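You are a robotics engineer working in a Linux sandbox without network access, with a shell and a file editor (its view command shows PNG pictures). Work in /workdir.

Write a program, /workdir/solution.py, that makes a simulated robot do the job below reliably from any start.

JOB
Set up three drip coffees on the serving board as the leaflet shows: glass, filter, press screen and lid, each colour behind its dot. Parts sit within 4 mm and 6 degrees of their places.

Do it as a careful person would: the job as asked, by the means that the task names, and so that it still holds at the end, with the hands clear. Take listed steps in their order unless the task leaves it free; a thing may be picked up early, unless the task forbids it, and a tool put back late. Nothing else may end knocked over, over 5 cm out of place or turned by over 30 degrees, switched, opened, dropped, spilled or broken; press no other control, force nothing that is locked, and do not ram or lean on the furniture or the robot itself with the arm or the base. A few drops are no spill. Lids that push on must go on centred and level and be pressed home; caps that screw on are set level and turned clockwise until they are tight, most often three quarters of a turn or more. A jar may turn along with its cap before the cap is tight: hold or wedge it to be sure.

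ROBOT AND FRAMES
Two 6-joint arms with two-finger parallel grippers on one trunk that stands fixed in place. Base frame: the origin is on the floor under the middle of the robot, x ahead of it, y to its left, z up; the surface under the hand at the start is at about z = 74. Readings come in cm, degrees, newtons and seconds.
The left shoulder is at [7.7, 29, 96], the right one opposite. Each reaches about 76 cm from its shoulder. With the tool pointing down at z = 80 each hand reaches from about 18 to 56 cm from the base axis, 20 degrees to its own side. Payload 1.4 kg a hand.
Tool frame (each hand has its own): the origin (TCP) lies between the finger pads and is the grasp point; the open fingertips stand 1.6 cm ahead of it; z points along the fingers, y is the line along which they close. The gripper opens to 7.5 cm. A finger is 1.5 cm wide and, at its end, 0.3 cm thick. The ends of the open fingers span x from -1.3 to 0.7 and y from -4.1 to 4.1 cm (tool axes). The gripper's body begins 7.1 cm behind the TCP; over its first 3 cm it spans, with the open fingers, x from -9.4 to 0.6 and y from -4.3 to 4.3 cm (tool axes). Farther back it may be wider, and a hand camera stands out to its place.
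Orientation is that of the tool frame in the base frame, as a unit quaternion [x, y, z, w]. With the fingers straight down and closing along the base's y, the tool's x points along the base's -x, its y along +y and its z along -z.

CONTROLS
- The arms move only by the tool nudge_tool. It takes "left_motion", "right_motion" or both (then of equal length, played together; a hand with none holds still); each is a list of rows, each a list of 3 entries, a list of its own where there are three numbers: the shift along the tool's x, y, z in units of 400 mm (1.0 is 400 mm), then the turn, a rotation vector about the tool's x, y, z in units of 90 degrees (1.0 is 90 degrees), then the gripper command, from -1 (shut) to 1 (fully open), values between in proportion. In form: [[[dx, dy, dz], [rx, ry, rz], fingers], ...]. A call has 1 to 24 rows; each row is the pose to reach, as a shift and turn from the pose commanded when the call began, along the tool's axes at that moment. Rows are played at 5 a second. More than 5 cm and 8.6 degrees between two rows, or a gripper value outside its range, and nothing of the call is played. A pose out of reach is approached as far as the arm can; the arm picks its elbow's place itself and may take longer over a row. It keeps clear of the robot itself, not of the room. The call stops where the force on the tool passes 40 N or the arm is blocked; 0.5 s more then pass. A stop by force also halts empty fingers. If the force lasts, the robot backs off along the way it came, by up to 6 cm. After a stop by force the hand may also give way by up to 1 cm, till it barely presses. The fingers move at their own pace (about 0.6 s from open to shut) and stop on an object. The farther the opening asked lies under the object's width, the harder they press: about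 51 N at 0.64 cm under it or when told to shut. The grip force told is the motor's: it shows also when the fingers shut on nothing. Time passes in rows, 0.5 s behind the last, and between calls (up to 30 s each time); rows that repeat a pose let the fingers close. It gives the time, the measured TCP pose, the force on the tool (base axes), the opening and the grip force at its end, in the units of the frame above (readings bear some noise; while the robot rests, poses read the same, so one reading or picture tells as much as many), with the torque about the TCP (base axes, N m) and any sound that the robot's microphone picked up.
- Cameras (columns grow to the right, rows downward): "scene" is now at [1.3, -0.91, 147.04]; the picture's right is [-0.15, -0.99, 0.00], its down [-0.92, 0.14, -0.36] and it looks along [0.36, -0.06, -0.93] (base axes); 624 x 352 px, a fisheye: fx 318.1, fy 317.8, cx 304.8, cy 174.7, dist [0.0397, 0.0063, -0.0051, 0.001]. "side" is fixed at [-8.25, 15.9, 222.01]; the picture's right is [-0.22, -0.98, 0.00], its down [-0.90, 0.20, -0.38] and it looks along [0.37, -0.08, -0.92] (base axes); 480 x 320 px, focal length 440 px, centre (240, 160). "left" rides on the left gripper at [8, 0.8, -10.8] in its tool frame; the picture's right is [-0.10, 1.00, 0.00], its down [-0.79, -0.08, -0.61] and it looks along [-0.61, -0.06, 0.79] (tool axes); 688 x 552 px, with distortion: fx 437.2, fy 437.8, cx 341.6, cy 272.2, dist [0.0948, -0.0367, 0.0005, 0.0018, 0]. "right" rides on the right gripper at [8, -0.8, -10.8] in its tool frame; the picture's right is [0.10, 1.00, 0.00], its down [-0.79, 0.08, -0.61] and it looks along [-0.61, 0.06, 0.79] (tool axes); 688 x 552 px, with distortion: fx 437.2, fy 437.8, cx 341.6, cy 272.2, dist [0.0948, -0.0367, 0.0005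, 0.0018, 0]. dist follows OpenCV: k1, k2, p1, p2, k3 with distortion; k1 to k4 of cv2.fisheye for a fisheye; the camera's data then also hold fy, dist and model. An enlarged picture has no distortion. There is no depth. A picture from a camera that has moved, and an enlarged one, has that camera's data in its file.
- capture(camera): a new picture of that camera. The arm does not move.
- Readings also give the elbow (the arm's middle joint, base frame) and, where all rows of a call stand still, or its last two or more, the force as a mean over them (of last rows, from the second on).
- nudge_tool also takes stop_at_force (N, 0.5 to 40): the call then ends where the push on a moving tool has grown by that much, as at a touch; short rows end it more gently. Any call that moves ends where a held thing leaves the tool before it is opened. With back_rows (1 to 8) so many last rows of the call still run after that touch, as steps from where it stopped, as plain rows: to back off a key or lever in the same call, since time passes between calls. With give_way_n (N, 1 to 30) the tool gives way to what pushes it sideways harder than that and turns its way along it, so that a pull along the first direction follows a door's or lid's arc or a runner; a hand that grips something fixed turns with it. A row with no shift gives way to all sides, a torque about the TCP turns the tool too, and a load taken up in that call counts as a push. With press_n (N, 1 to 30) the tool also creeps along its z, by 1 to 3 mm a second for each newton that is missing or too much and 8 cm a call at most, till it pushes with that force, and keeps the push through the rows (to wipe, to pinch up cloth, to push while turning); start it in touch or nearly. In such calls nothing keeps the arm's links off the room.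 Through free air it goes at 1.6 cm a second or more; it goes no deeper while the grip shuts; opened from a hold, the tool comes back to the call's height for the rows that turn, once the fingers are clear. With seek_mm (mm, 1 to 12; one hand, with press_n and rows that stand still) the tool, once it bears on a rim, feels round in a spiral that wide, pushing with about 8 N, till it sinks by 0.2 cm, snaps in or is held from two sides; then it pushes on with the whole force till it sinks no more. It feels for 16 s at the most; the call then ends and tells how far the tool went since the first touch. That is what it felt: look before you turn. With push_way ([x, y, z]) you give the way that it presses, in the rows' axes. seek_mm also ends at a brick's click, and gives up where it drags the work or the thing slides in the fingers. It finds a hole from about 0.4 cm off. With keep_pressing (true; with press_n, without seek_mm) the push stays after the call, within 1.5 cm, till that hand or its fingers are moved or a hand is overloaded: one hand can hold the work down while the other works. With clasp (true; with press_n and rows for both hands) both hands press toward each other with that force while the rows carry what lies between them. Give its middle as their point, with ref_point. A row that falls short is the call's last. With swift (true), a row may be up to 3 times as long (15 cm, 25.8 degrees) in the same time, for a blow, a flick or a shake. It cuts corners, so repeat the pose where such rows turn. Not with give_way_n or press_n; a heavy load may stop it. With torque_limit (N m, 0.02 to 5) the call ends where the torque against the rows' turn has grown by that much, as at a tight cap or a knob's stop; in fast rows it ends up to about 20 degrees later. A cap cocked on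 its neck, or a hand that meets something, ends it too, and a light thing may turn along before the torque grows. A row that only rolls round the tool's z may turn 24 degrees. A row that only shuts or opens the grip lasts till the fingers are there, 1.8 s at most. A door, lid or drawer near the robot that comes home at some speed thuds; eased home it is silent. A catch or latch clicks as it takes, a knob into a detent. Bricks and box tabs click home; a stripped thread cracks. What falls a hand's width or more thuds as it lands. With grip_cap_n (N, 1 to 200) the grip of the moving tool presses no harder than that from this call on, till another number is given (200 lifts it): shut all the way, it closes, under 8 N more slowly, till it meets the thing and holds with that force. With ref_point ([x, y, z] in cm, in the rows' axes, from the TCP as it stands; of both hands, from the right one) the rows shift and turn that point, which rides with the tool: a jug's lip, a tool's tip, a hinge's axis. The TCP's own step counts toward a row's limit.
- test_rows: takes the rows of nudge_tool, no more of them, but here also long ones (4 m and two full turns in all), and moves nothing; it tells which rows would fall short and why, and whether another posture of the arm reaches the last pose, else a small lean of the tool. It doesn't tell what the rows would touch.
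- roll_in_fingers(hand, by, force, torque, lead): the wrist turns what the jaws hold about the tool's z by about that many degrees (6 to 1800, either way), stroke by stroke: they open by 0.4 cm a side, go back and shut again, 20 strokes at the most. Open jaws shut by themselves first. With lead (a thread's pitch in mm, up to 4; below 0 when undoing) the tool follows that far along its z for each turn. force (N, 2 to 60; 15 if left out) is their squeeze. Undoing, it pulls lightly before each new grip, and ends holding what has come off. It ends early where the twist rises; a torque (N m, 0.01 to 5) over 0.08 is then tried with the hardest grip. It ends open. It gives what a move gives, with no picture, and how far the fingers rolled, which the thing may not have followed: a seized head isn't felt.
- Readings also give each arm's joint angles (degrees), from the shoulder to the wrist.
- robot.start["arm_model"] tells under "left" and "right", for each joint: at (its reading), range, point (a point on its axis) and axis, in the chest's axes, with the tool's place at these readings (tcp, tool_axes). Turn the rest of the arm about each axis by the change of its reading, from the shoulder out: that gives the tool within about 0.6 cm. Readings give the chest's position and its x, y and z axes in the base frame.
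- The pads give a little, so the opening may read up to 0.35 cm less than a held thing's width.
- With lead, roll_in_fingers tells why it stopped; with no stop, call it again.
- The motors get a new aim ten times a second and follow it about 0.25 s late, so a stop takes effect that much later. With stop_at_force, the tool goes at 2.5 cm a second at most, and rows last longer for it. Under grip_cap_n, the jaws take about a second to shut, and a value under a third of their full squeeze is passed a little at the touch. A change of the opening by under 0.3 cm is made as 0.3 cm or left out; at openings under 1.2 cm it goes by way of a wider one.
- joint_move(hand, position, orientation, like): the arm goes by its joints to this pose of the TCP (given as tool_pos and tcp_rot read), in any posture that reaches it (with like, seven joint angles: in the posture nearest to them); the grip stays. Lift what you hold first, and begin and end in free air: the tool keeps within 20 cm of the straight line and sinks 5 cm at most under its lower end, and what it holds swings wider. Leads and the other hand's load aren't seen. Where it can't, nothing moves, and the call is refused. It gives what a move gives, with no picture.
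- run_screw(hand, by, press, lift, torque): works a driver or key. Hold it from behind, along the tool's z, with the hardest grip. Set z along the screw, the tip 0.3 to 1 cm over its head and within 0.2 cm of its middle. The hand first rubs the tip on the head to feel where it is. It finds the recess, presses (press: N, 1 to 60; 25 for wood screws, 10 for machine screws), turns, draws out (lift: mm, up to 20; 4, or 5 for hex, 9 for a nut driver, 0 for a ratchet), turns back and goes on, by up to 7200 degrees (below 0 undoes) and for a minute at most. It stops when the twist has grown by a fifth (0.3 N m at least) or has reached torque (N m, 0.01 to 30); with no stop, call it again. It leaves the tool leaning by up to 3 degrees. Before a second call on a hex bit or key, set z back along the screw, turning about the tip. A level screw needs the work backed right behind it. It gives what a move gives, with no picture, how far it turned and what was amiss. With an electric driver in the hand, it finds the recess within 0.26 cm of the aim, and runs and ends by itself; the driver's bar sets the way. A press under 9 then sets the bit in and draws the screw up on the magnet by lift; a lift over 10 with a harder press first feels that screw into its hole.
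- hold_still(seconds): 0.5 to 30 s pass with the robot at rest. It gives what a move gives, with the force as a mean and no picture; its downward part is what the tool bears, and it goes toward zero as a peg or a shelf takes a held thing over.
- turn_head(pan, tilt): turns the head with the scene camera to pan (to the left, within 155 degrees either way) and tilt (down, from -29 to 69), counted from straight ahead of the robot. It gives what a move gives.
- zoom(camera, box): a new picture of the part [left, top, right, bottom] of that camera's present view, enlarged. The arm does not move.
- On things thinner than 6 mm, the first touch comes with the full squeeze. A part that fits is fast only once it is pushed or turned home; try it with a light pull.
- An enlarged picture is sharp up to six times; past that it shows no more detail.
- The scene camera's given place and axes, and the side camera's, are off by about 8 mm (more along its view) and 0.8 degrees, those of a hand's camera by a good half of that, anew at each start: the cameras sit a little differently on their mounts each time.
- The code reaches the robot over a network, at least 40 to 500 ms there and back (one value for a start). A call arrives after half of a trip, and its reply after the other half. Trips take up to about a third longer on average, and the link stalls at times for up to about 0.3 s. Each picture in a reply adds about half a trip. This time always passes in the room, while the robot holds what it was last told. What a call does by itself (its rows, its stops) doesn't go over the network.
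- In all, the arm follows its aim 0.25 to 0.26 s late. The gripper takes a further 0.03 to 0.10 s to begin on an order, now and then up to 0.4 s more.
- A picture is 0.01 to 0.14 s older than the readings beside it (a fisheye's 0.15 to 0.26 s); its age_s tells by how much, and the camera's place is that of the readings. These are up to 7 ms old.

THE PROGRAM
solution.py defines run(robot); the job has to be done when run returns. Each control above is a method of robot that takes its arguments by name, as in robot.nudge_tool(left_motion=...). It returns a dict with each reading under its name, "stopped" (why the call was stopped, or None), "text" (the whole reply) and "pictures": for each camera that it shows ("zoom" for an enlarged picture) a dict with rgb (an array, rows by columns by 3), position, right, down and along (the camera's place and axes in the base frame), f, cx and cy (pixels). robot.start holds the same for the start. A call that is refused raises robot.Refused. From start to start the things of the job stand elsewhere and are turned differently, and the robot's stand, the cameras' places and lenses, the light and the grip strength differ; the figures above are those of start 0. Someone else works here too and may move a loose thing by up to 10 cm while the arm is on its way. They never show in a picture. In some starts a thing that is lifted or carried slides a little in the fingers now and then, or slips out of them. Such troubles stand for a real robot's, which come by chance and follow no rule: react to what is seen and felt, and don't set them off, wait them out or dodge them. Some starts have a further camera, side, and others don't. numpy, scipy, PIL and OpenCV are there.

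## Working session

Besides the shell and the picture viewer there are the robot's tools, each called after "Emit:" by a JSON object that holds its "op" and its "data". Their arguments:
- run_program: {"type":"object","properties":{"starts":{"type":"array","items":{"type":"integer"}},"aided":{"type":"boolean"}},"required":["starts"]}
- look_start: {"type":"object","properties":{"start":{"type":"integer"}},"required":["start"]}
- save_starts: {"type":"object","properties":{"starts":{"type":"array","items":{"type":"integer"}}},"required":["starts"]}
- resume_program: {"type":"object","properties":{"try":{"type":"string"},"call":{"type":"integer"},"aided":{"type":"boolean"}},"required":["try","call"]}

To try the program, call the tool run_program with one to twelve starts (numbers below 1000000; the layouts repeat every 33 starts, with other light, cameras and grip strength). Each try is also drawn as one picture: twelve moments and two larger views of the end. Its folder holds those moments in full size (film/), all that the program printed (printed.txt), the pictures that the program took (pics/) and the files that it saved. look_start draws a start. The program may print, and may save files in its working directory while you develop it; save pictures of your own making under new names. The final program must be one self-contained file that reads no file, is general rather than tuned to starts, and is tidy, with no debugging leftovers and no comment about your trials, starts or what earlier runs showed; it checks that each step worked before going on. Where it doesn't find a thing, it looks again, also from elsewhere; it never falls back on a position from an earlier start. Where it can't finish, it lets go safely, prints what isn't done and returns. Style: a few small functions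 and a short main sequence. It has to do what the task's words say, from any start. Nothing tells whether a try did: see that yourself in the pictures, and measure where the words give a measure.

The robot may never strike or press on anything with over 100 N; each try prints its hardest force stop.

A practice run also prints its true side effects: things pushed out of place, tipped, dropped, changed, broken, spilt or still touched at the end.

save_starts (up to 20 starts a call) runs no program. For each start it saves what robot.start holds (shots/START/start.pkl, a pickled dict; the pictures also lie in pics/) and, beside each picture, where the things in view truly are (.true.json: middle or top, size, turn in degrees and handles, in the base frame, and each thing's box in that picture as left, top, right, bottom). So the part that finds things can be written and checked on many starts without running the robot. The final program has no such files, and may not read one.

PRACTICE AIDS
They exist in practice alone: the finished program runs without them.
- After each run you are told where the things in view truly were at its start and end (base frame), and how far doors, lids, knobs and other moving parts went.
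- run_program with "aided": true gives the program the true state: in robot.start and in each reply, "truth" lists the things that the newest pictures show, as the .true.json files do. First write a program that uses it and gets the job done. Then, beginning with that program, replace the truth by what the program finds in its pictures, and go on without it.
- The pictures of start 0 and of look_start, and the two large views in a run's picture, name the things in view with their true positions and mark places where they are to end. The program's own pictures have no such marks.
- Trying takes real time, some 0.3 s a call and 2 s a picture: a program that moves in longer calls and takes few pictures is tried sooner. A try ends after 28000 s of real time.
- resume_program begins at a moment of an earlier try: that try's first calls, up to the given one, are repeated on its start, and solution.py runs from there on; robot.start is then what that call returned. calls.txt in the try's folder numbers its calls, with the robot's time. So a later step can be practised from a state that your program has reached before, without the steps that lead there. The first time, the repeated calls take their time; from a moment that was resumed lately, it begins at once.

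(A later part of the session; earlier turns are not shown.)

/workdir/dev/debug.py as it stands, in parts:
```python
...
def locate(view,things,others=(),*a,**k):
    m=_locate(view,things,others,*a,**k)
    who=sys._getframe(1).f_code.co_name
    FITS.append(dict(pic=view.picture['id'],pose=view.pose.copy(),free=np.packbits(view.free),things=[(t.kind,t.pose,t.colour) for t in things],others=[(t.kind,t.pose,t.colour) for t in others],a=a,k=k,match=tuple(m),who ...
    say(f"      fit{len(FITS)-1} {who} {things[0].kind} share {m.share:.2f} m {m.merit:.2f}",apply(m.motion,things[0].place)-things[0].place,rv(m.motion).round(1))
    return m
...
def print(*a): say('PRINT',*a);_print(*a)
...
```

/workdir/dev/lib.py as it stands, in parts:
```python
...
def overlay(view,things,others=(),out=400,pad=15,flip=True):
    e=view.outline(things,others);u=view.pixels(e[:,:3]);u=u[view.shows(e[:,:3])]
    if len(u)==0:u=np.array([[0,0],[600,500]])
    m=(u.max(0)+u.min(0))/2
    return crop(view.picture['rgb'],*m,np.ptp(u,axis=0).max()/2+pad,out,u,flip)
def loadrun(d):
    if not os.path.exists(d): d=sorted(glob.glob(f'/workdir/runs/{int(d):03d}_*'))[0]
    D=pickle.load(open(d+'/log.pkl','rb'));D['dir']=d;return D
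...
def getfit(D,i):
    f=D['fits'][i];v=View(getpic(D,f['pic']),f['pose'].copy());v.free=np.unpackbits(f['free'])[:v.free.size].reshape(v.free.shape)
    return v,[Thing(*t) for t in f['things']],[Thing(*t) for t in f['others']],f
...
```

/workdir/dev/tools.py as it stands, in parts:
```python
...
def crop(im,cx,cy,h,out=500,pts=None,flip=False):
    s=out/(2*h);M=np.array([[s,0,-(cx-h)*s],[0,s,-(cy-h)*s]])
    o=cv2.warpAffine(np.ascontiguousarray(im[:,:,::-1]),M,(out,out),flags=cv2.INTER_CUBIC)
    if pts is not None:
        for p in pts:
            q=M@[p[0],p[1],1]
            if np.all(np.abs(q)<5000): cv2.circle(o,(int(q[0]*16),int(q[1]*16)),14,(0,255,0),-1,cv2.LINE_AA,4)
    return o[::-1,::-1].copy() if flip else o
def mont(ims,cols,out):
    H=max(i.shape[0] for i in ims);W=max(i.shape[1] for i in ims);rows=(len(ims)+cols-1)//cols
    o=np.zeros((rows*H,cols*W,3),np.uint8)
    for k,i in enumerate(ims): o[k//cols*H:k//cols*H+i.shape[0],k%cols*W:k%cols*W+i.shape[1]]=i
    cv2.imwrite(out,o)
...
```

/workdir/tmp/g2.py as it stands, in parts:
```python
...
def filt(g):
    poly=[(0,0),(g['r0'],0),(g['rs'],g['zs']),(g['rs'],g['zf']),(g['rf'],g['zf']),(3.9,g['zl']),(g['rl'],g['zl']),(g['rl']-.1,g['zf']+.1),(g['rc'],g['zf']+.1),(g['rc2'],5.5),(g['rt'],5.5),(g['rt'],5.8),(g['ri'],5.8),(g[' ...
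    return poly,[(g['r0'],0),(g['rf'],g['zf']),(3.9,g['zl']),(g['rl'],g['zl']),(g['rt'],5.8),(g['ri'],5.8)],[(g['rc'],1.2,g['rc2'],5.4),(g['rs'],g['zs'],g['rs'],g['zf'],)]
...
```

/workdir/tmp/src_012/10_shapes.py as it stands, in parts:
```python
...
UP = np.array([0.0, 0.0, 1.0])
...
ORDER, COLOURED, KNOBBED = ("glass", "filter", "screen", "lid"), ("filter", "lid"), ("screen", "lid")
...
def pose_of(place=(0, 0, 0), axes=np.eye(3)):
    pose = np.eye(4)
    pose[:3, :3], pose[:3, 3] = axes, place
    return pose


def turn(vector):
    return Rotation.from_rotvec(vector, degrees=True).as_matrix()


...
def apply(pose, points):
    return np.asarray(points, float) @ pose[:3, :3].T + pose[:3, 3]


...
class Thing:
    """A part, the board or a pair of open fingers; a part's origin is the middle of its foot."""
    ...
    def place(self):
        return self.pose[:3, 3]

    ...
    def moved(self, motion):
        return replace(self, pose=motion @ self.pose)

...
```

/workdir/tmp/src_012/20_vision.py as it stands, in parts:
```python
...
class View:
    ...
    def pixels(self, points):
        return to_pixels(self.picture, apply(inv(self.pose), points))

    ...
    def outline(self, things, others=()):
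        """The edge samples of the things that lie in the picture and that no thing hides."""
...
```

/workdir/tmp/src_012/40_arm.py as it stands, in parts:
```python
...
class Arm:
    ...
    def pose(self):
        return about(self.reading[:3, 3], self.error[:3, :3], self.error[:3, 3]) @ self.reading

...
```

Emit:
{"op": "run_program", "data": {"starts": [13,16,5,8,21,22,14,11], "aided": true}}

```text
start 13: the program ran to its end; ended at 548 s after 299 calls; force stops 0; side effects: none; picture: runs/013_start13/film.png
truly, at the start (base frame, cm): coffee glass middle [42.5, 15.2, 77.8], turned -106.0 degrees; coffee filter middle [35.5, 38.6, 76.9], turned 21.0 degrees; press screen middle [43.7, -31.7, 75.6], turned -83.0 degrees; filter lid middle [32.7, -43.3, 75.4], turned -95.0 degrees; coffee glass middle [55.4, 13.8, 77.8], turned -73.0 degrees; coffee filter middle [65.5, 23.9, 76.9], turned -70.0 degrees; press screen middle [59.6, -24.4, 75.6], turned 176.0 degrees; filter lid middle [49.1, -40.8, 75.4], turned -65.0 degrees; coffee glass middle [39.7, 23.5, 77.8], turned -94.0 degrees; coffee filter middle [61.9, 35.5, 76.9], turned -74.0 degrees; press screen middle [50.9, -31.2, 75.6], turned -110.0 degrees; filter lid middle [66.8, -46.3, 75.4], turned -90.0 degrees
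truly, at the end (base frame, cm): coffee glass middle [49.2, -18.6, 79.0], turned -143.0 degrees; coffee filter middle [49.7, 2.5, 85.0], turned -30.0 degrees; press screen middle [49.4, -7.9, 86.1], turned -55.0 degrees; filter lid middle [49.8, 2.6, 88.7], turned -35.0 degrees; coffee glass middle [49.6, 2.5, 79.0], turned -87.0 degrees; coffee filter middle [49.3, -8.0, 85.0], turned -104.0 degrees; press screen middle [49.4, -18.6, 86.1], turned 152.0 degrees; filter lid middle [49.4, -7.9, 88.7], turned -22.0 degrees; coffee glass middle [49.3, -8.1, 79.0], turned -126.0 degrees; coffee filter middle [49.2, -18.6, 85.0], turned -128.0 degrees; press screen middle [49.8, 2.6, 86.1], turned -75.0 degrees; filter lid middle [49.3, -18.7, 88.7], turned -61.0 degrees
Looking again: the screen is not where it was.
calls 299 pics 98 cpu 77

start 16: the program ran to its end; ended at 456 s after 272 calls; force stops 0; side effects: none; picture: runs/013_start16/film.png
truly, at the start (base frame, cm): coffee glass middle [39.2, 15.0, 77.8], turned -74.0 degrees; coffee filter middle [33.7, 28.0, 76.9], turned -107.0 degrees; press screen middle [46.0, -31.9, 75.6], turned -72.0 degrees; filter lid middle [42.3, -50.1, 75.4], turned -89.0 degrees; coffee glass middle [54.4, 14.4, 77.8], turned -116.0 degrees; coffee filter middle [66.4, 18.8, 76.9], turned -64.0 degrees; press screen middle [61.0, -18.6, 75.6], turned -56.0 degrees; filter lid middle [51.3, -40.1, 75.4], turned -107.0 degrees; coffee glass middle [45.4, 24.7, 77.8], turned -65.0 degrees; coffee filter middle [66.8, 35.8, 76.9], turned 46.0 degrees; press screen middle [34.4, -31.2, 75.6], turned -69.0 degrees; filter lid middle [53.7, -55.1, 75.4], turned -111.0 degrees; serving board middle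 [48.7, -8.0, 75.1], turned -90.0 degrees
truly, at the end (base frame, cm): coffee glass middle [49.9, -18.4, 79.0], turned -111.0 degrees; coffee filter middle [49.8, 2.7, 85.0], turned -137.0 degrees; press screen middle [49.9, 2.8, 86.1], turned -33.0 degrees; filter lid middle [49.8, 2.8, 88.7], turned -25.0 degrees; coffee glass middle [49.8, 2.6, 79.0], turned -131.0 degrees; coffee filter middle [49.7, -7.9, 85.0], turned -96.0 degrees; press screen middle [50.0, -18.3, 86.1], turned -78.0 degrees; filter lid middle [49.7, -7.9, 88.7], turned -70.0 degrees; coffee glass middle [49.7, -7.9, 79.0], turned -99.0 degrees; coffee filter middle [49.9, -18.4, 85.0], turned -7.0 degrees; press screen middle [49.8, -7.9, 86.1], turned -43.0 degrees; filter lid middle [50.0, -18.4, 88.7], turned -69.0 degrees
Looking again: the filter does not look seated.
calls 272 pics 94 cpu 76

start 5: the program ran to its end; ended at 642 s after 403 calls; force stops 0; side effects: none; picture: runs/013_start5/film.png
truly, at the start (base frame, cm): coffee glass middle [40.2, 15.8, 77.8], turned -125.0 degrees; coffee filter middle [38.9, 50.8, 76.9], turned -64.0 degrees; press screen middle [49.0, -13.7, 75.6], turned 84.0 degrees; filter lid middle [51.3, -40.5, 75.4], turned -99.0 degrees; coffee glass middle [65.0, 28.8, 77.8], turned -84.0 degrees; coffee filter middle [55.0, 41.4, 76.9], turned -101.0 degrees; press screen middle [65.1, -17.6, 75.6], turned -91.0 degrees; filter lid middle [67.8, -27.8, 75.4], turned -93.0 degrees; coffee glass middle [53.6, 31.1, 77.8], turned -100.0 degrees; coffee filter middle [72.6, 48.5, 76.9], turned -27.0 degrees; press screen middle [40.3, -24.0, 75.6], turned -89.0 degrees; filter lid middle [50.8, -28.6, 75.4], turned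 10.0 degrees
truly, at the end (base frame, cm): coffee glass middle [54.8, -3.5, 79.0], turned -151.0 degrees; coffee filter middle [54.5, 17.6, 85.0], turned -112.0 degrees; press screen middle [54.8, -3.4, 86.1], turned 90.0 degrees; filter lid middle [54.5, 17.6, 88.7], turned -5.0 degrees; coffee glass middle [54.6, 17.7, 79.0], turned -97.0 degrees; coffee filter middle [54.6, 7.0, 85.0], turned -139.0 degrees; press screen middle [54.6, 7.1, 86.1], turned -66.0 degrees; filter lid middle [54.6, 7.1, 88.7], turned -41.0 degrees; coffee glass middle [54.7, 6.9, 79.0], turned -129.0 degrees; coffee filter middle [54.9, -3.5, 85.0], turned -96.0 degrees; press screen middle [54.6, 17.5, 86.1], turned -45.0 degrees; filter lid middle [55.0, -3.4, 88.7], turned 36.0 degrees
Looking again: the glass is not where it was.
Looking again: the glass is not where it was.
Looking again: the glass is not where it was.
calls 403 pics 128 cpu 116

start 8: the program ran to its end; ended at 547 s after 311 calls; force stops 0; side effects: none; picture: runs/013_start8/film.png
truly, at the start (base frame, cm): coffee glass middle [32.9, 16.0, 77.8], turned -114.0 degrees; coffee filter middle [42.5, 37.8, 76.9], turned -53.0 degrees; press screen middle [37.3, -20.7, 75.6], turned -67.0 degrees; filter lid middle [46.6, -37.7, 75.4], turned -91.0 degrees; coffee glass middle [53.8, 23.9, 77.8], turned -63.0 degrees; coffee filter middle [54.5, 34.3, 76.9], turned 179.0 degrees; press screen middle [53.8, -20.7, 75.6], turned 53.0 degrees; filter lid middle [55.3, -30.1, 75.4], turned -89.0 degrees; coffee glass middle [39.7, 25.8, 77.8], turned -111.0 degrees; coffee filter middle [70.7, 37.7, 76.9], turned -28.0 degrees; press screen middle [40.5, -28.8, 75.6], turned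 -57.0 degrees; filter lid middle [52.4, -46.1, 75.4], turned -119.0 degrees; serving board middle [48.7, 2.0, 75.1], turned -90.0 degrees
truly, at the end (base frame, cm): coffee glass middle [49.7, -8.4, 79.0], turned -146.0 degrees; coffee filter middle [49.5, 12.5, 85.0], turned -87.0 degrees; press screen middle [49.6, 12.5, 86.1], turned -30.0 degrees; filter lid middle [49.5, 12.6, 88.7], turned -36.0 degrees; coffee glass middle [49.7, 12.4, 79.0], turned -78.0 degrees; coffee filter middle [49.6, 2.1, 85.0], turned 141.0 degrees; press screen middle [49.9, -8.4, 86.1], turned 69.0 degrees; filter lid middle [49.6, 2.2, 88.7], turned -53.0 degrees; coffee glass middle [49.6, 2.0, 79.0], turned -141.0 degrees; coffee filter middle [49.8, -8.4, 85.0], turned -102.0 degrees; press screen middle [49.7, 2.2, 86.1], turned -24.0 degrees; filter lid middle [49.6, -8.5, 88.7], turned -73.0 degrees
Looking again: the filter is not where it was.
calls 311 pics 105 cpu 85

start 21: the program ran to its end; ended at 408 s after 281 calls; force stops 0; side effects: none; picture: runs/013_start21/film.png
truly, at the start (base frame, cm): coffee glass middle [36.3, 14.6, 77.8], turned -89.0 degrees; coffee filter middle [44.8, 44.3, 76.9], turned -70.0 degrees; press screen middle [41.4, -18.1, 75.6], turned -104.0 degrees; filter lid middle [40.8, -42.4, 75.4], turned -66.0 degrees; coffee glass middle [53.3, 24.7, 77.8], turned -94.0 degrees; coffee filter middle [64.4, 32.7, 76.9], turned -123.0 degrees; press screen middle [54.8, -20.2, 75.6], turned -71.0 degrees; filter lid middle [61.9, -29.4, 75.4], turned -83.0 degrees; coffee glass middle [44.4, 29.8, 77.8], turned -101.0 degrees; coffee filter middle [58.3, 48.2, 76.9], turned -107.0 degrees; press screen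 middle [45.4, -32.3, 75.6], turned -119.0 degrees; filter lid middle [60.3, -38.3, 75.4], turned -82.0 degrees; serving board middle [48.7, 2.0, 75.1], turned -90.0 degrees; leaflet middle [71.7, 0.9, 87.3], turned -86.0 degrees
truly, at the end (base frame, cm): coffee glass middle [49.6, -8.7, 79.0], turned -121.0 degrees; coffee filter middle [49.9, 12.4, 85.0], turned -113.0 degrees; press screen middle [50.0, 12.4, 86.1], turned -71.0 degrees; filter lid middle [50.0, 12.4, 88.7], turned 0.0 degrees; coffee glass middle [49.7, 12.5, 79.0], turned -109.0 degrees; coffee filter middle [49.6, 2.0, 85.0], turned -158.0 degrees; press screen middle [49.7, -8.5, 86.1], turned -59.0 degrees; filter lid middle [49.6, 2.1, 88.7], turned -48.0 degrees; coffee glass middle [49.7, 2.0, 79.0], turned -136.0 degrees; coffee filter middle [49.6, -8.6, 85.0], turned 169.0 degrees; press screen middle [49.6, 2.1, 86.1], turned -79.0 degrees; filter lid middle [49.6, -8.5, 88.7], turned -47.0 degrees
calls 281 pics 91 cpu 67

start 22: the program ran to its end; ended at 555 s after 328 calls; force stops 0; side effects: none; picture: runs/013_start22/film.png
truly, at the start (base frame, cm): coffee glass middle [36.2, 14.8, 77.8], turned -119.0 degrees; coffee filter middle [33.9, 35.9, 76.9], turned -99.0 degrees; press screen middle [34.3, -16.5, 75.6], turned 131.0 degrees; filter lid middle [41.5, -43.6, 75.4], turned -70.0 degrees; coffee glass middle [56.8, 23.5, 77.8], turned -64.0 degrees; coffee filter middle [57.9, 35.3, 76.9], turned -94.0 degrees; press screen middle [50.8, -21.8, 75.6], turned 108.0 degrees; filter lid middle [51.4, -30.0, 75.4], turned -74.0 degrees; coffee glass middle [46.8, 24.2, 77.8], turned -55.0 degrees; coffee filter middle [68.4, 39.6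, 76.9], turned -80.0 degrees; press screen middle [43.2, -28.5, 75.6], turned -121.0 degrees; filter lid middle [58.5, -39.4, 75.4], turned -107.0 degrees; serving board middle [48.7, 2.0, 75.1], turned -90.0 degrees; leaflet middle [74.6, -11.3, 87.3], turned -87.0 degrees
truly, at the end (base frame, cm): coffee glass middle [49.8, -8.5, 79.0], turned -153.0 degrees; coffee filter middle [49.8, 12.4, 85.0], turned -133.0 degrees; press screen middle [49.7, 12.4, 86.1], turned 168.0 degrees; filter lid middle [49.8, 12.5, 88.7], turned -4.0 degrees; coffee glass middle [49.7, 12.4, 79.0], turned -79.0 degrees; coffee filter middle [49.6, 2.0, 85.0], turned -134.0 degrees; press screen middle [49.5, 2.1, 86.1], turned 134.0 degrees; filter lid middle [49.5, 2.0, 88.7], turned -39.0 degrees; coffee glass middle [49.6, 1.9, 79.0], turned -82.0 degrees; coffee filter middle [49.7, -8.4, 85.0], turned -103.0 degrees; press screen middle [49.7, -8.3, 86.1], turned -87.0 degrees; filter lid middle [49.5, -8.5, 88.7], turned -71.0 degrees
Looking again: the glass is not where it was.
Looking again: the screen is not where it was.
calls 328 pics 104 cpu 84

start 14: the program ran to its end; ended at 429 s after 281 calls; force stops 0; side effects: none; picture: runs/013_start14/film.png
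truly, at the start (base frame, cm): coffee glass middle [31.0, 12.1, 77.8], turned -6.0 degrees; coffee filter middle [36.7, 35.7, 76.9], turned -51.0 degrees; press screen middle [41.2, -31.4, 75.6], turned -90.0 degrees; filter lid middle [45.5, -40.0, 75.4], turned -108.0 degrees; coffee glass middle [56.8, 14.7, 77.8], turned -68.0 degrees; coffee filter middle [52.1, 26.1, 76.9], turned -100.0 degrees; press screen middle [58.7, -28.6, 75.6], turned -72.0 degrees; filter lid middle [67.8, -32.8, 75.4], turned -86.0 degrees; coffee glass middle [38.7, 21.5, 77.8], turned -58.0 degrees; coffee filter middle [65.6, 31.4, 76.9], turned -94.0 degrees; press screen middle [48.7, -29.7, 75.6], turned -83.0 degrees; filter lid middle [48.7, -54.9, 75.4], turned -56.0 degrees; serving board middle [48.7, -8.0, 75.1], turned -90.0 degrees
truly, at the end (base frame, cm): coffee glass middle [49.8, -18.4, 79.0], turned -52.0 degrees; coffee filter middle [49.6, 2.5, 85.0], turned -91.0 degrees; press screen middle [49.6, 2.7, 86.1], turned -50.0 degrees; filter lid middle [49.6, 2.7, 88.7], turned -54.0 degrees; coffee glass middle [49.6, 2.4, 79.0], turned -84.0 degrees; coffee filter middle [49.6, -7.9, 85.0], turned -136.0 degrees; press screen middle [49.6, -7.9, 86.1], turned -48.0 degrees; filter lid middle [49.7, -7.8, 88.7], turned -55.0 degrees; coffee glass middle [49.5, -8.0, 79.0], turned -81.0 degrees; coffee filter middle [49.9, -18.5, 85.0], turned -132.0 degrees; press screen middle [49.8, -18.5, 86.1], turned -69.0 degrees; filter lid middle [50.0, -18.5, 88.7], turned -10.0 degrees
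calls 281 pics 91 cpu 67

start 11: the program ran to its end; ended at 417 s after 277 calls; force stops 0; side effects: none; picture: runs/013_start11/film.png
truly, at the start (base frame, cm): coffee glass middle [46.4, 24.0, 77.8], turned -102.0 degrees; coffee filter middle [34.0, 46.2, 76.9], turned -66.0 degrees; press screen middle [32.8, -11.8, 75.6], turned -76.0 degrees; filter lid middle [42.3, -42.5, 75.4], turned 0.0 degrees; coffee glass middle [59.8, 21.3, 77.8], turned -76.0 degrees; coffee filter middle [59.2, 33.0, 76.9], turned -59.0 degrees; press screen middle [46.3, -21.8, 75.6], turned 67.0 degrees; filter lid middle [55.1, -23.7, 75.4], turned 108.0 degrees; coffee glass middle [45.2, 32.7, 77.8], turned -84.0 degrees; coffee filter middle [52.1, 47.1, 76.9], turned -62.0 degrees; press screen middle [42.0, -31.7, 75.6], turned -54.0 degrees; filter lid middle [53.8, -39.6, 75.4], turned -97.0 degrees; serving board middle [48.7, 2.0, 75.1], turned -90.0 degrees; leaflet middle [73.3, -9.2, 87.3], turned -94.0 degrees
truly, at the end (base frame, cm): coffee glass middle [49.8, 2.1, 79.0], turned -126.0 degrees; coffee filter middle [49.9, 12.5, 85.0], turned -117.0 degrees; press screen middle [49.9, 12.5, 86.1], turned -41.0 degrees; filter lid middle [50.0, 12.6, 88.7], turned 64.0 degrees; coffee glass middle [49.8, 12.4, 79.0], turned -89.0 degrees; coffee filter middle [49.7, 2.1, 85.0], turned -94.0 degrees; press screen middle [49.6, -8.3, 86.1], turned 80.0 degrees; filter lid middle [49.8, 2.2, 88.7], turned 135.0 degrees; coffee glass middle [49.5, -8.5, 79.0], turned -129.0 degrees; coffee filter middle [49.5, -8.5, 85.0], turned -134.0 degrees; press screen middle [49.8, 2.3, 86.1], turned -19.0 degrees; filter lid middle [49.5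, -8.4, 88.7], turned -61.0 degrees
calls 277 pics 91 cpu 67
```

```bash
cd /workdir && cat > tmp/y1.py <<'E'
exec(open('/workdir/dev/lib.py').read())
for d in sorted(glob.glob(f'runs/{sys.argv[1]}_*')):
    D=loadrun(d);last=None;o=[]
    for e in D['log']:
        t=e.get('truth')
        if not t: continue
        t=t['things'] if isinstance(t,dict) else t
        for x in t:
            if 'board' in x['name']:
                k=(tuple(x['centre']),x['yaw'])
                if k!=last:o.append((e['n'],k));last=k
    print(d,o)
e=[e for e in D['log'] if e.get('truth')];print(set(x['name'] for x in e),len(e));print(e[5]['truth'][:2])
E
python3 tmp/y1.py 013
```

```text
runs/013_start11 [(1, ((48.7, 2.0, 75.1), -90.0))]
runs/013_start13 [(10, ((48.7, -8.0, 75.1), -90.0)), (28, ((48.5, -8.1, 75.1), -91.0))]
runs/013_start14 [(10, ((48.7, -8.0, 75.1), -90.0))]
runs/013_start16 [(1, ((48.7, -8.0, 75.1), -90.0))]
runs/013_start21 [(10, ((48.7, 2.0, 75.1), -90.0))]
runs/013_start22 [(1, ((48.7, 2.0, 75.1), -90.0))]
runs/013_start5 [(10, ((53.7, 7.0, 75.1), -90.0))]
runs/013_start8 [(1, ((48.7, 2.0, 75.1), -90.0))]
{'test_rows', 'zoom', 'nudge_tool', 'turn_head', 'capture'} 311
[{'name': 'coffee glass', 'centre': [32.9, 16.0, 77.8], 'size': [5.8, 5.8, 7.5], 'yaw': -114.0, 'tilt': 0, 'foot_top_z': [74.0, 81.5]}, {'name': 'coffee filter', 'centre': [42.5, 37.8, 76.9], 'size': [7.8, 7.8, 5.8], 'yaw': -53.0, 'tilt': 0, 'foot_top_z': [74.0, 79.8]}]
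```

```bash
cd /workdir && awk '/TAKE right glass/,/TAKE left glass/' runs/013_start13/out.txt | head -60 | cut -c1-170; grep -E "^ *(1[5-9]|2[0-9]) " runs/013_start13/calls.txt | cut -c1-100 | head -3
```

```text
TAKE right glass  [42.56 16.46 73.99] tilt 33 head 52
 10 t25 r rows 24 [38.92  8.85 87.11] F [-3.9 -3.8 -0.9] gap 7.5 0.0   
 11 t27 r rows 3 [40.41 13.69 86.21] F [-4.5 -7.4 -0.8] gap 7.5 0.0   
      fit18 sight glass share 0.70 m 0.69 [-0.48  0.7   1.47] [ 3.  -1.6 -0. ]
        err [ 0.78 -0.13 -1.26] [-3.   1.6  0. ] 
 13 t30 r rows 6 [41.47 16.06 81.62] F [-1.5 -1.   0.6] gap 7.5 0.1   
      fit19 sight glass share 0.47 m 0.47 [-0.08  0.06  0.13] [0.2 0.1 0. ]
        err [ 0.85 -0.17 -1.39] [-3.2  1.5 -0. ] 
 15 t32 r rows 2 [41.29 16.14 80.92] F [-6.3 -9.   1.9] gap 7.5 0.1   
 16 t35 r rows 5 [41.26 16.17 80.9 ] F [-5.4 -8.  -0.1] gap 5.51 17.3   
 17 t36 r rows 3 [41.11 15.92 83.46] F [-4.2 -5.5 -2.4] gap 5.51 17.0   
PUT [ 50.26 -17.18  75.2 ] head 16
 18 t40 r rows 16 [ 47.64 -17.8   85.08] F [ 4.3  1.5 -2.5] gap 5.51 17.9   
      fit20 watch_hold glass share 0.45 m 0.45 [ 0.05 -0.04 -0.06] [ 0.4  1.5 -0.3]
      fit21 watch_hold glass share 0.45 m 0.45 [ 0.05 -0.04 -0.06] [ 0.4  1.5 -0.3]
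      fit22 sight board share 0.81 m 0.80 [ 0.26 -0.7   1.11] [ 1.1 -2.7 -2. ]
        err [ 0.59  0.86 -0.85] [-1.1  2.7  2. ] 
 20 t44 r rows 3 [ 48.91 -18.23  83.48] F [-6.2 -1.4 -0.1] gap 5.51 17.6   
      fit23 watch_hold glass share 0.44 m 0.44 [-0.01  0.02  0.01] [-0.6 -0.2  0.4]
      fit24 watch_hold glass share 0.44 m 0.44 [-0.01  0.02  0.01] [-0.6 -0.2  0.4]
      fit25 sight board share 0.83 m 0.83 [-0.04 -0.07  0.06] [ 0.  -0.1  0. ]
        err [ 0.64  0.93 -0.89] [-1.2  2.8  2. ] 
 22 t48 r rows 2 [ 48.87 -18.31  82.89] F [-3.6 -1.7 -0.8] gap 5.51 17.3   
 23 t50 r rows 4 [ 49.   -18.3   81.64] F [1.5 0.4 0. ] gap 5.51 17.4   
      fit26 watch_hold glass share 0.43 m 0.40 [-0.53  0.17  0.34] [-0.5 -3.2  0.2]
      fit27 sight board share 0.75 m 0.74 [-0.07  0.17 -0.07] [-0.2 -0.2  0.1]
        err [ 0.71  0.74 -0.86] [-1.   3.   1.8] 
 25 t52 r rows 2 [ 48.88 -18.25  81.73] F [ 3.   0.9 -2.1] gap 5.51 17.3   
 26 t54 r rows 2 [ 48.84 -18.12  81.69] F [-1.1 -0.8 -1.7] gap 5.51 17.6   
 27 t55 r rows 2 [ 48.82 -18.22  81.61] F [ 3.1  1.  -1.4] gap 5.51 17.6   
 28 t56 r rows 2 [ 48.59 -18.3   81.62] F [-1.7 -0.1 -1.4] gap 5.51 16.9   
  at release [ 0.01 -0.01  0.04] [ 0.2 -0.1  0. ]
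 29 t58 r rows 5 [ 48.28 -18.37  81.44] F [ 1.8  1.4 -1.2] gap 7.5 0.0   
 30 t60 r rows 4 [ 48.15 -18.39  85.8 ] F [-0.9  0.4 -2.6] gap 7.5 0.0   
 31 t61 r rows 4 [ 44.23 -19.46  85.84] F [3.7 0.3 0.3] gap 7.5 0.0   
      fit28 sight board share 0.76 m 0.76 [-0.23 -0.02 -0.06] [-0.   0.3 -0.6]
        err [ 1.01  0.71 -0.82] [-1.   2.7  2.5] 
      fit29 put glass share 0.62 m 0.62 [-0.08 -0.07 -0.07] [-0.  0. -0.]
  placed [-0.07 -0.08 -0.03] [ 0.1 -0.1  0. ]
 33 t67 r rows 20 [ 21.03 -48.73  98.79] F [-1.1  1.6 -1.6] gap 7.5 0.0   
TAKE left glass  [39.68 24.69 74.  ] tilt 30 head -9
15 31.7 s nudge_tool
16 35.1 s nudge_tool
17 36.5 s nudge_tool
```

```bash
cd /workdir && cat > tmp/y2.py <<'E'
exec(open('/workdir/dev/lib.py').read())
def tr(D,call,kind,near):
    c=[np.array(x['centre']) for x in D['log'][call-1]['truth'] if x['name'].endswith(kind)]
    c=sorted(c,key=lambda c:norm(c[:2]-near[:2])+abs(c[2]-near[2]));return c[0] if c else np.full(3,np.nan)
H=dict(glass=3.75,filter=2.9,screen=1.6,lid=1.4,board=1.1)
def rows(run):
  R=[]
  for d in sorted(glob.glob(f'runs/{run}_*')):
    D=loadrun(d);S=D['sights']
    for i,s in enumerate(S):
        if s['who']=='put' and len(s['things'])>=1 and S[i-1]['held']:
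            seq=[S[i-2],S[i-1]];kind=S[i-1]['held'][0];b=s['things'][0];board=s['things'][-1][1]
            r=dict(start=d.split('start')[1],kind=kind,arm=s['arm'],axes=S[i-1]['pose'][:3,:3])
            for name,q in zip(('hover','low'),seq):
                m=apply(q['held'][1],H[kind]*UP);tb=[x for e in D['log'][:q['call']] for x in e.get('truth',[]) if 'board' in x['name']][-1]
                TB=pose_of(np.array(tb['centre'])-1.1*UP,turn((tb['yaw']+90)*UP))
                toT=TB@inv(board)
                r[name+'_m']=apply(inv(board),m);r[name+'_t']=apply(inv(TB),tr(D,q['call'],kind,apply(toT,m)))
                mb=apply(b[1],H[b[0]]*UP);r[name+'_bm']=apply(inv(board),mb);r[name+'_bt']=apply(inv(TB),tr(D,q['call'],b[0],apply(toT,mb)))
            r['after_t']=apply(inv(TB),tr(D,s['call'],kind,apply(toT,m)));r['after_bt']=apply(inv(TB),tr(D,s['call'],b[0],apply(toT,mb)))
            f=D['fits'][s['fit']+1];r['after_m']=apply(inv(board)@f['match'][0]@f['things'][0][1],H[kind]*UP)
            r['axis']=np.array([1,10.5*round(r['after_t'][1]/10.5),0]);r['calls']=(S[i-1]['call'],s['call']);R.append(r)
  return R
if __name__=='__main__':
  R=rows(sys.argv[1])
  for kind in ORDER:
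    for arm in('left','right'):
        Q=[r for r in R if r['kind']==kind and r['arm']==arm and abs(r['after_t'][0]-1)<1]
        if not Q: continue
        print(kind,arm,len(Q))
        for name,f in (('hover meas-true',lambda r:r['hover_m']-r['hover_t']),('low meas-true',lambda r:r['low_m']-r['low_t']),('base meas-true',lambda r:r['low_bm']-r['low_bt']),('low meas-axis',lambda r:r['low_m']-r['axis']),('low true-axis',lambda r:r['low_t']-r['axis']),('after-low true',lambda r:r['after_t']-r['low_t']),('after true-axis',lambda r:r['after_t']-r['axis']),('after meas-true',lambda r:r['after_m']-r['after_t']),('base moved',lambda r:r['after_bt']-r['hover_bt'])):
            a=np.array([f(r) for r in Q]);print('   %-17s'%name,np.nanmean(a,0),np.nanstd(a,0))
E
python3 tmp/y2.py 013
```

```text
glass left 17
   hover meas-true   [ 0.02  0.01 -0.04] [0.04 0.05 0.05]
   low meas-true     [0.   0.01 0.02] [0.12 0.07 0.06]
   base meas-true    [ 0. -0.  0.] [0. 0. 0.]
   low meas-axis     [-0.04  0.    5.12] [0.13 0.1  0.13]
   low true-axis     [-0.05 -0.01  5.11] [0.09 0.07 0.12]
   after-low true    [-0.    0.01 -0.11] [0.06 0.08 0.12]
   after true-axis   [-0.05 -0.    5.  ] [0.1 0.1 0. ]
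   after meas-true   [ 0.03 -0.   -0.08] [0.03 0.03 0.02]
   base moved        [0. 0. 0.] [0. 0. 0.]
glass right 7
   hover meas-true   [-0.04 -0.02  0.02] [0.1  0.04 0.1 ]
   low meas-true     [0.06 0.06 0.02] [0.17 0.12 0.05]
   base meas-true    [ 0. -0. -0.] [0. 0. 0.]
   low meas-axis     [0.15 0.04 5.08] [0.19 0.08 0.11]
   low true-axis     [ 0.09 -0.01  5.06] [0.06 0.06 0.07]
   after-low true    [-0.1   0.   -0.06] [0.22 0.08 0.07]
   after true-axis   [-0.01 -0.01  5.  ] [0.22 0.12 0.  ]
   after meas-true   [ 0.09  0.02 -0.09] [0.14 0.05 0.02]
   base moved        [-0.03 -0.01  0.  ] [0.07 0.03 0.  ]
filter left 22
   hover meas-true   [ 0.17 -0.04 -0.07] [0.08 0.05 0.06]
   low meas-true     [ 0.15 -0.06 -0.09] [0.05 0.04 0.05]
   base meas-true    [ 0.04  0.   -0.05] [0.04 0.04 0.  ]
   low meas-axis     [ 0.01 -0.04 11.07] [0.1  0.07 0.1 ]
   low true-axis     [-0.14  0.02 11.16] [0.09 0.08 0.12]
   after-low true    [ 0.03  0.01 -0.16] [0.09 0.08 0.12]
   after true-axis   [-0.11  0.02 11.  ] [0.1  0.09 0.  ]
   after meas-true   [ 0.14 -0.06 -0.08] [0.09 0.07 0.17]
   base moved        [-0.  0.  0.] [0.02 0.04 0.  ]
filter right 2
   hover meas-true   [ 0.28  0.15 -0.16] [0.01 0.02 0.06]
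   low meas-true     [ 0.28  0.15 -0.13] [0.06 0.04 0.03]
   base meas-true    [ 0.08  0.08 -0.05] [0.02 0.06 0.  ]
   low meas-axis     [ 0.13 -0.   10.97] [0.01 0.09 0.07]
   low true-axis     [-0.15 -0.15 11.1 ] [0.05 0.05 0.1 ]
   after-low true    [ 0.2  0.2 -0.1] [0.1 0.1 0.1]
   after true-axis   [ 0.05  0.05 11.  ] [0.05 0.15 0.  ]
   after meas-true   [ 0.2   0.11 -0.18] [0.01 0.04 0.02]
   base moved        [0. 0. 0.] [0. 0. 0.]
screen left 5
   hover meas-true   [-0.    0.    0.08] [0.08 0.03 0.03]
   low meas-true     [-0.04  0.03  0.02] [0.16 0.11 0.03]
   base meas-true    [ 0.08 -0.03  0.  ] [0.18 0.11 0.  ]
   low meas-axis     [ 0.   -0.01 12.2 ] [0.1  0.06 0.06]
   low true-axis     [ 0.04 -0.04 12.18] [0.2  0.1  0.07]
   after-low true    [ 0.04 -0.06 -0.08] [0.1  0.08 0.07]
   after true-axis   [ 0.08 -0.1  12.1 ] [0.13 0.06 0.  ]
   after meas-true   [ 0.03  0.04 -0.01] [0.14 0.12 0.09]
   base moved        [ 0.1  -0.08  0.  ] [0.09 0.1  0.  ]
screen right 19
   hover meas-true   [ 0.01 -0.12  0.05] [0.1  0.09 0.04]
   low meas-true     [-0.05 -0.17  0.03] [0.1  0.13 0.05]
   base meas-true    [ 0.03 -0.11 -0.  ] [0.1  0.12 0.  ]
   low meas-axis     [ 0.  -0.  12.2] [0.11 0.11 0.07]
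   low true-axis     [ 0.05  0.17 12.16] [0.13 0.13 0.09]
   after-low true    [-0.02 -0.01 -0.06] [0.06 0.08 0.09]
   after true-axis   [ 0.03  0.16 12.1 ] [0.13 0.09 0.  ]
   after meas-true   [ 0.15 -0.04 -0.06] [0.16 0.15 0.09]
   base moved        [0.09 0.04 0.  ] [0.09 0.08 0.  ]
lid left 1
   hover meas-true   [-0.06  0.09 -0.04] [0. 0. 0.]
   low meas-true     [-0.1   0.24 -0.01] [0. 0. 0.]
   base meas-true    [-0.02  0.22  0.  ] [0. 0. 0.]
   low meas-axis     [-0.    0.04 14.69] [0. 0. 0.]
   low true-axis     [ 0.1 -0.2 14.7] [0. 0. 0.]
   after-low true    [-0.3  0.3  0. ] [0. 0. 0.]
   after true-axis   [-0.2  0.1 14.7] [0. 0. 0.]
   after meas-true   [ 0.18 -0.05  0.06] [0. 0. 0.]
   base moved        [-0.2  0.1  0. ] [0. 0. 0.]
lid right 23
   hover meas-true   [-0.   -0.11 -0.03] [0.15 0.13 0.04]
   low meas-true     [-0.05 -0.15 -0.02] [0.18 0.16 0.05]
   base meas-true    [-0.   -0.12 -0.  ] [0.15 0.14 0.  ]
   low meas-axis     [ 0.05 -0.01 14.72] [0.11 0.07 0.03]
   low true-axis     [ 0.1   0.14 14.73] [0.2  0.14 0.05]
   after-low true    [-0.08 -0.04 -0.03] [0.11 0.07 0.05]
   after true-axis   [ 0.02  0.09 14.7 ] [0.18 0.1  0.  ]
   after meas-true   [-0.   -0.13 -0.01] [0.15 0.17 0.1 ]
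   base moved        [-0. -0.  0.] [0.08 0.05 0.  ]
```

```bash
cd /workdir && cat > tmp/y3.py <<'E'
exec(open('/workdir/dev/lib.py').read())
H=dict(glass=3.75,filter=2.9,screen=1.6,lid=1.4,board=1.1)
def true_things(D,call):
    T=[]
    tb=[x for e in D['log'][:call] for x in e.get('truth',[]) if 'board' in x['name']][-1]
    B=Thing('board',pose_of(np.array(tb['centre'])-1.1*UP,turn((tb['yaw']+90)*UP)))
    for x in D['log'][call-1]['truth']:
        k=x['name'].split()[-1]
        if k in ORDER:
            c=np.array(x['centre']);z=c[2]-H[k]
            for zz in(74,75.2,82.1,84.5,87.2,87.3):
                if abs(z-zz)<0.07: z=zz
            T.append(Thing(k,pose_of((c[0],c[1],z))))
    return B,T
def samples(run,kind):
    for d in sorted(glob.glob(f'runs/{run}_*')):
        if d.endswith('013_start13'):continue
        D=loadrun(d)
        for s in D['sights']:
            f=D['fits'][s['fit']+1] if s['fit']+1<len(D['fits']) else None
            if s['who']=='put' and f['things'][0][0]==kind and len(s['things'])>=1+(kind!='glass'):
                v,T,O,f=getfit(D,s['fit']+1);B,TT=true_things(D,s['call'])
                toT=B.pose@inv(s['things'][-1][1]);v.pose=toT@v.pose
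                p=min([t for t in TT if t.kind==kind],key=lambda t:norm(t.place-apply(toT,T[0].place)))
                m=locate(v,[t for t in TT if t.kind=='glass' and t.place[2]>75]+[B],[t for t in TT if t.kind!='glass'],0.4,0.4,1)
                v.pose=inv(m.motion)@v.pose
                yield v,p,[t for t in TT if t is not p],m.share
if __name__=='__main__':
    S=list(samples('013','filter'));pickle.dump([(v.picture,v.pose,v.free,(p.kind,p.pose),[(t.kind,t.pose) for t in O]) for v,p,O,_ in S],open('tmp/filt.pkl','wb'))
    print(np.array([s[3] for s in S]))
    mont([overlay(v,[p],O,out=500) for v,p,O,_ in S[:6]],3,'tmp/m.png')
E
python3 tmp/y3.py
```

```text
[0.65 0.6  0.53 0.69 0.57 0.54 0.73 0.5  0.5  0.76 0.57 0.48 0.84 0.58 0.48 0.65 0.51 0.56 0.62 0.5  0.47]
```

View /workdir/tmp/m.png

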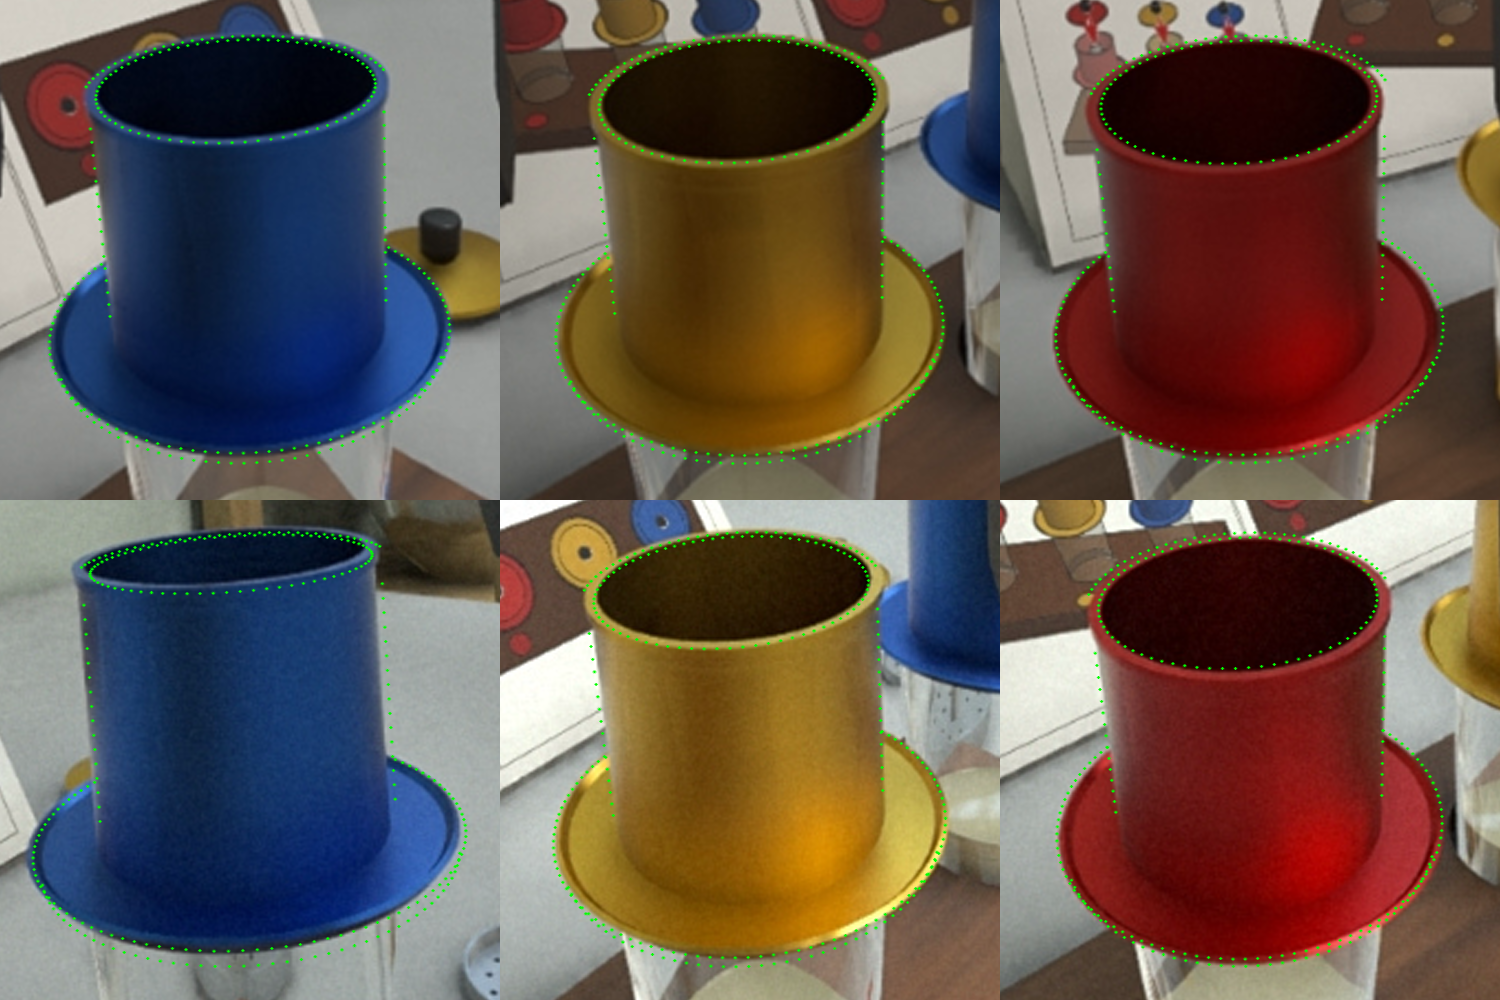

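```bash
cd /workdir && grep -h -A12 "TAKE.*filter" runs/013_*/out.txt | grep -oE "gap [0-9.]+ [0-9]{2}" | awk '{print $2}' | sort | uniq -c | tr '\n' ' '; cat > tmp/y4.py <<'E'
exec(open('/workdir/dev/lib.py').read())
ims=[]
for d,n in(('013_start21',3),('013_start8',0),('013_start5',-2)):
    D=loadrun('runs/'+d);I=[i for i,f in enumerate(D['fits']) if f['who']=='watch_hold' and f['things'][0][0]=='filter' and not f['others']]
    v,T,O,f=getfit(D,I[n]);T=[t.moved(f['match'][0]) for t in T]
    e=v.outline(T);u=v.pixels(e[:,:3]);m=(u.max(0)+u.min(0))/2;h=np.ptp(u,axis=0).max()/2+15
    ims+=[crop(v.picture['rgb'],*m,h,560,None,True)];ims+=[crop(v.picture['rgb'],*m,h,560,u,True)]
mont(ims[::2]+ims[1::2],3,'tmp/m.png')
E
python3 tmp/y4.py
```

```text
      1 5.3      10 5.31       5 5.33       6 5.35       2 5.36       6 5.37      15 5.38       6 5.4      14 5.41       3 5.42       3 5.44      11 5.45       3 5.46       3 5.47 
```

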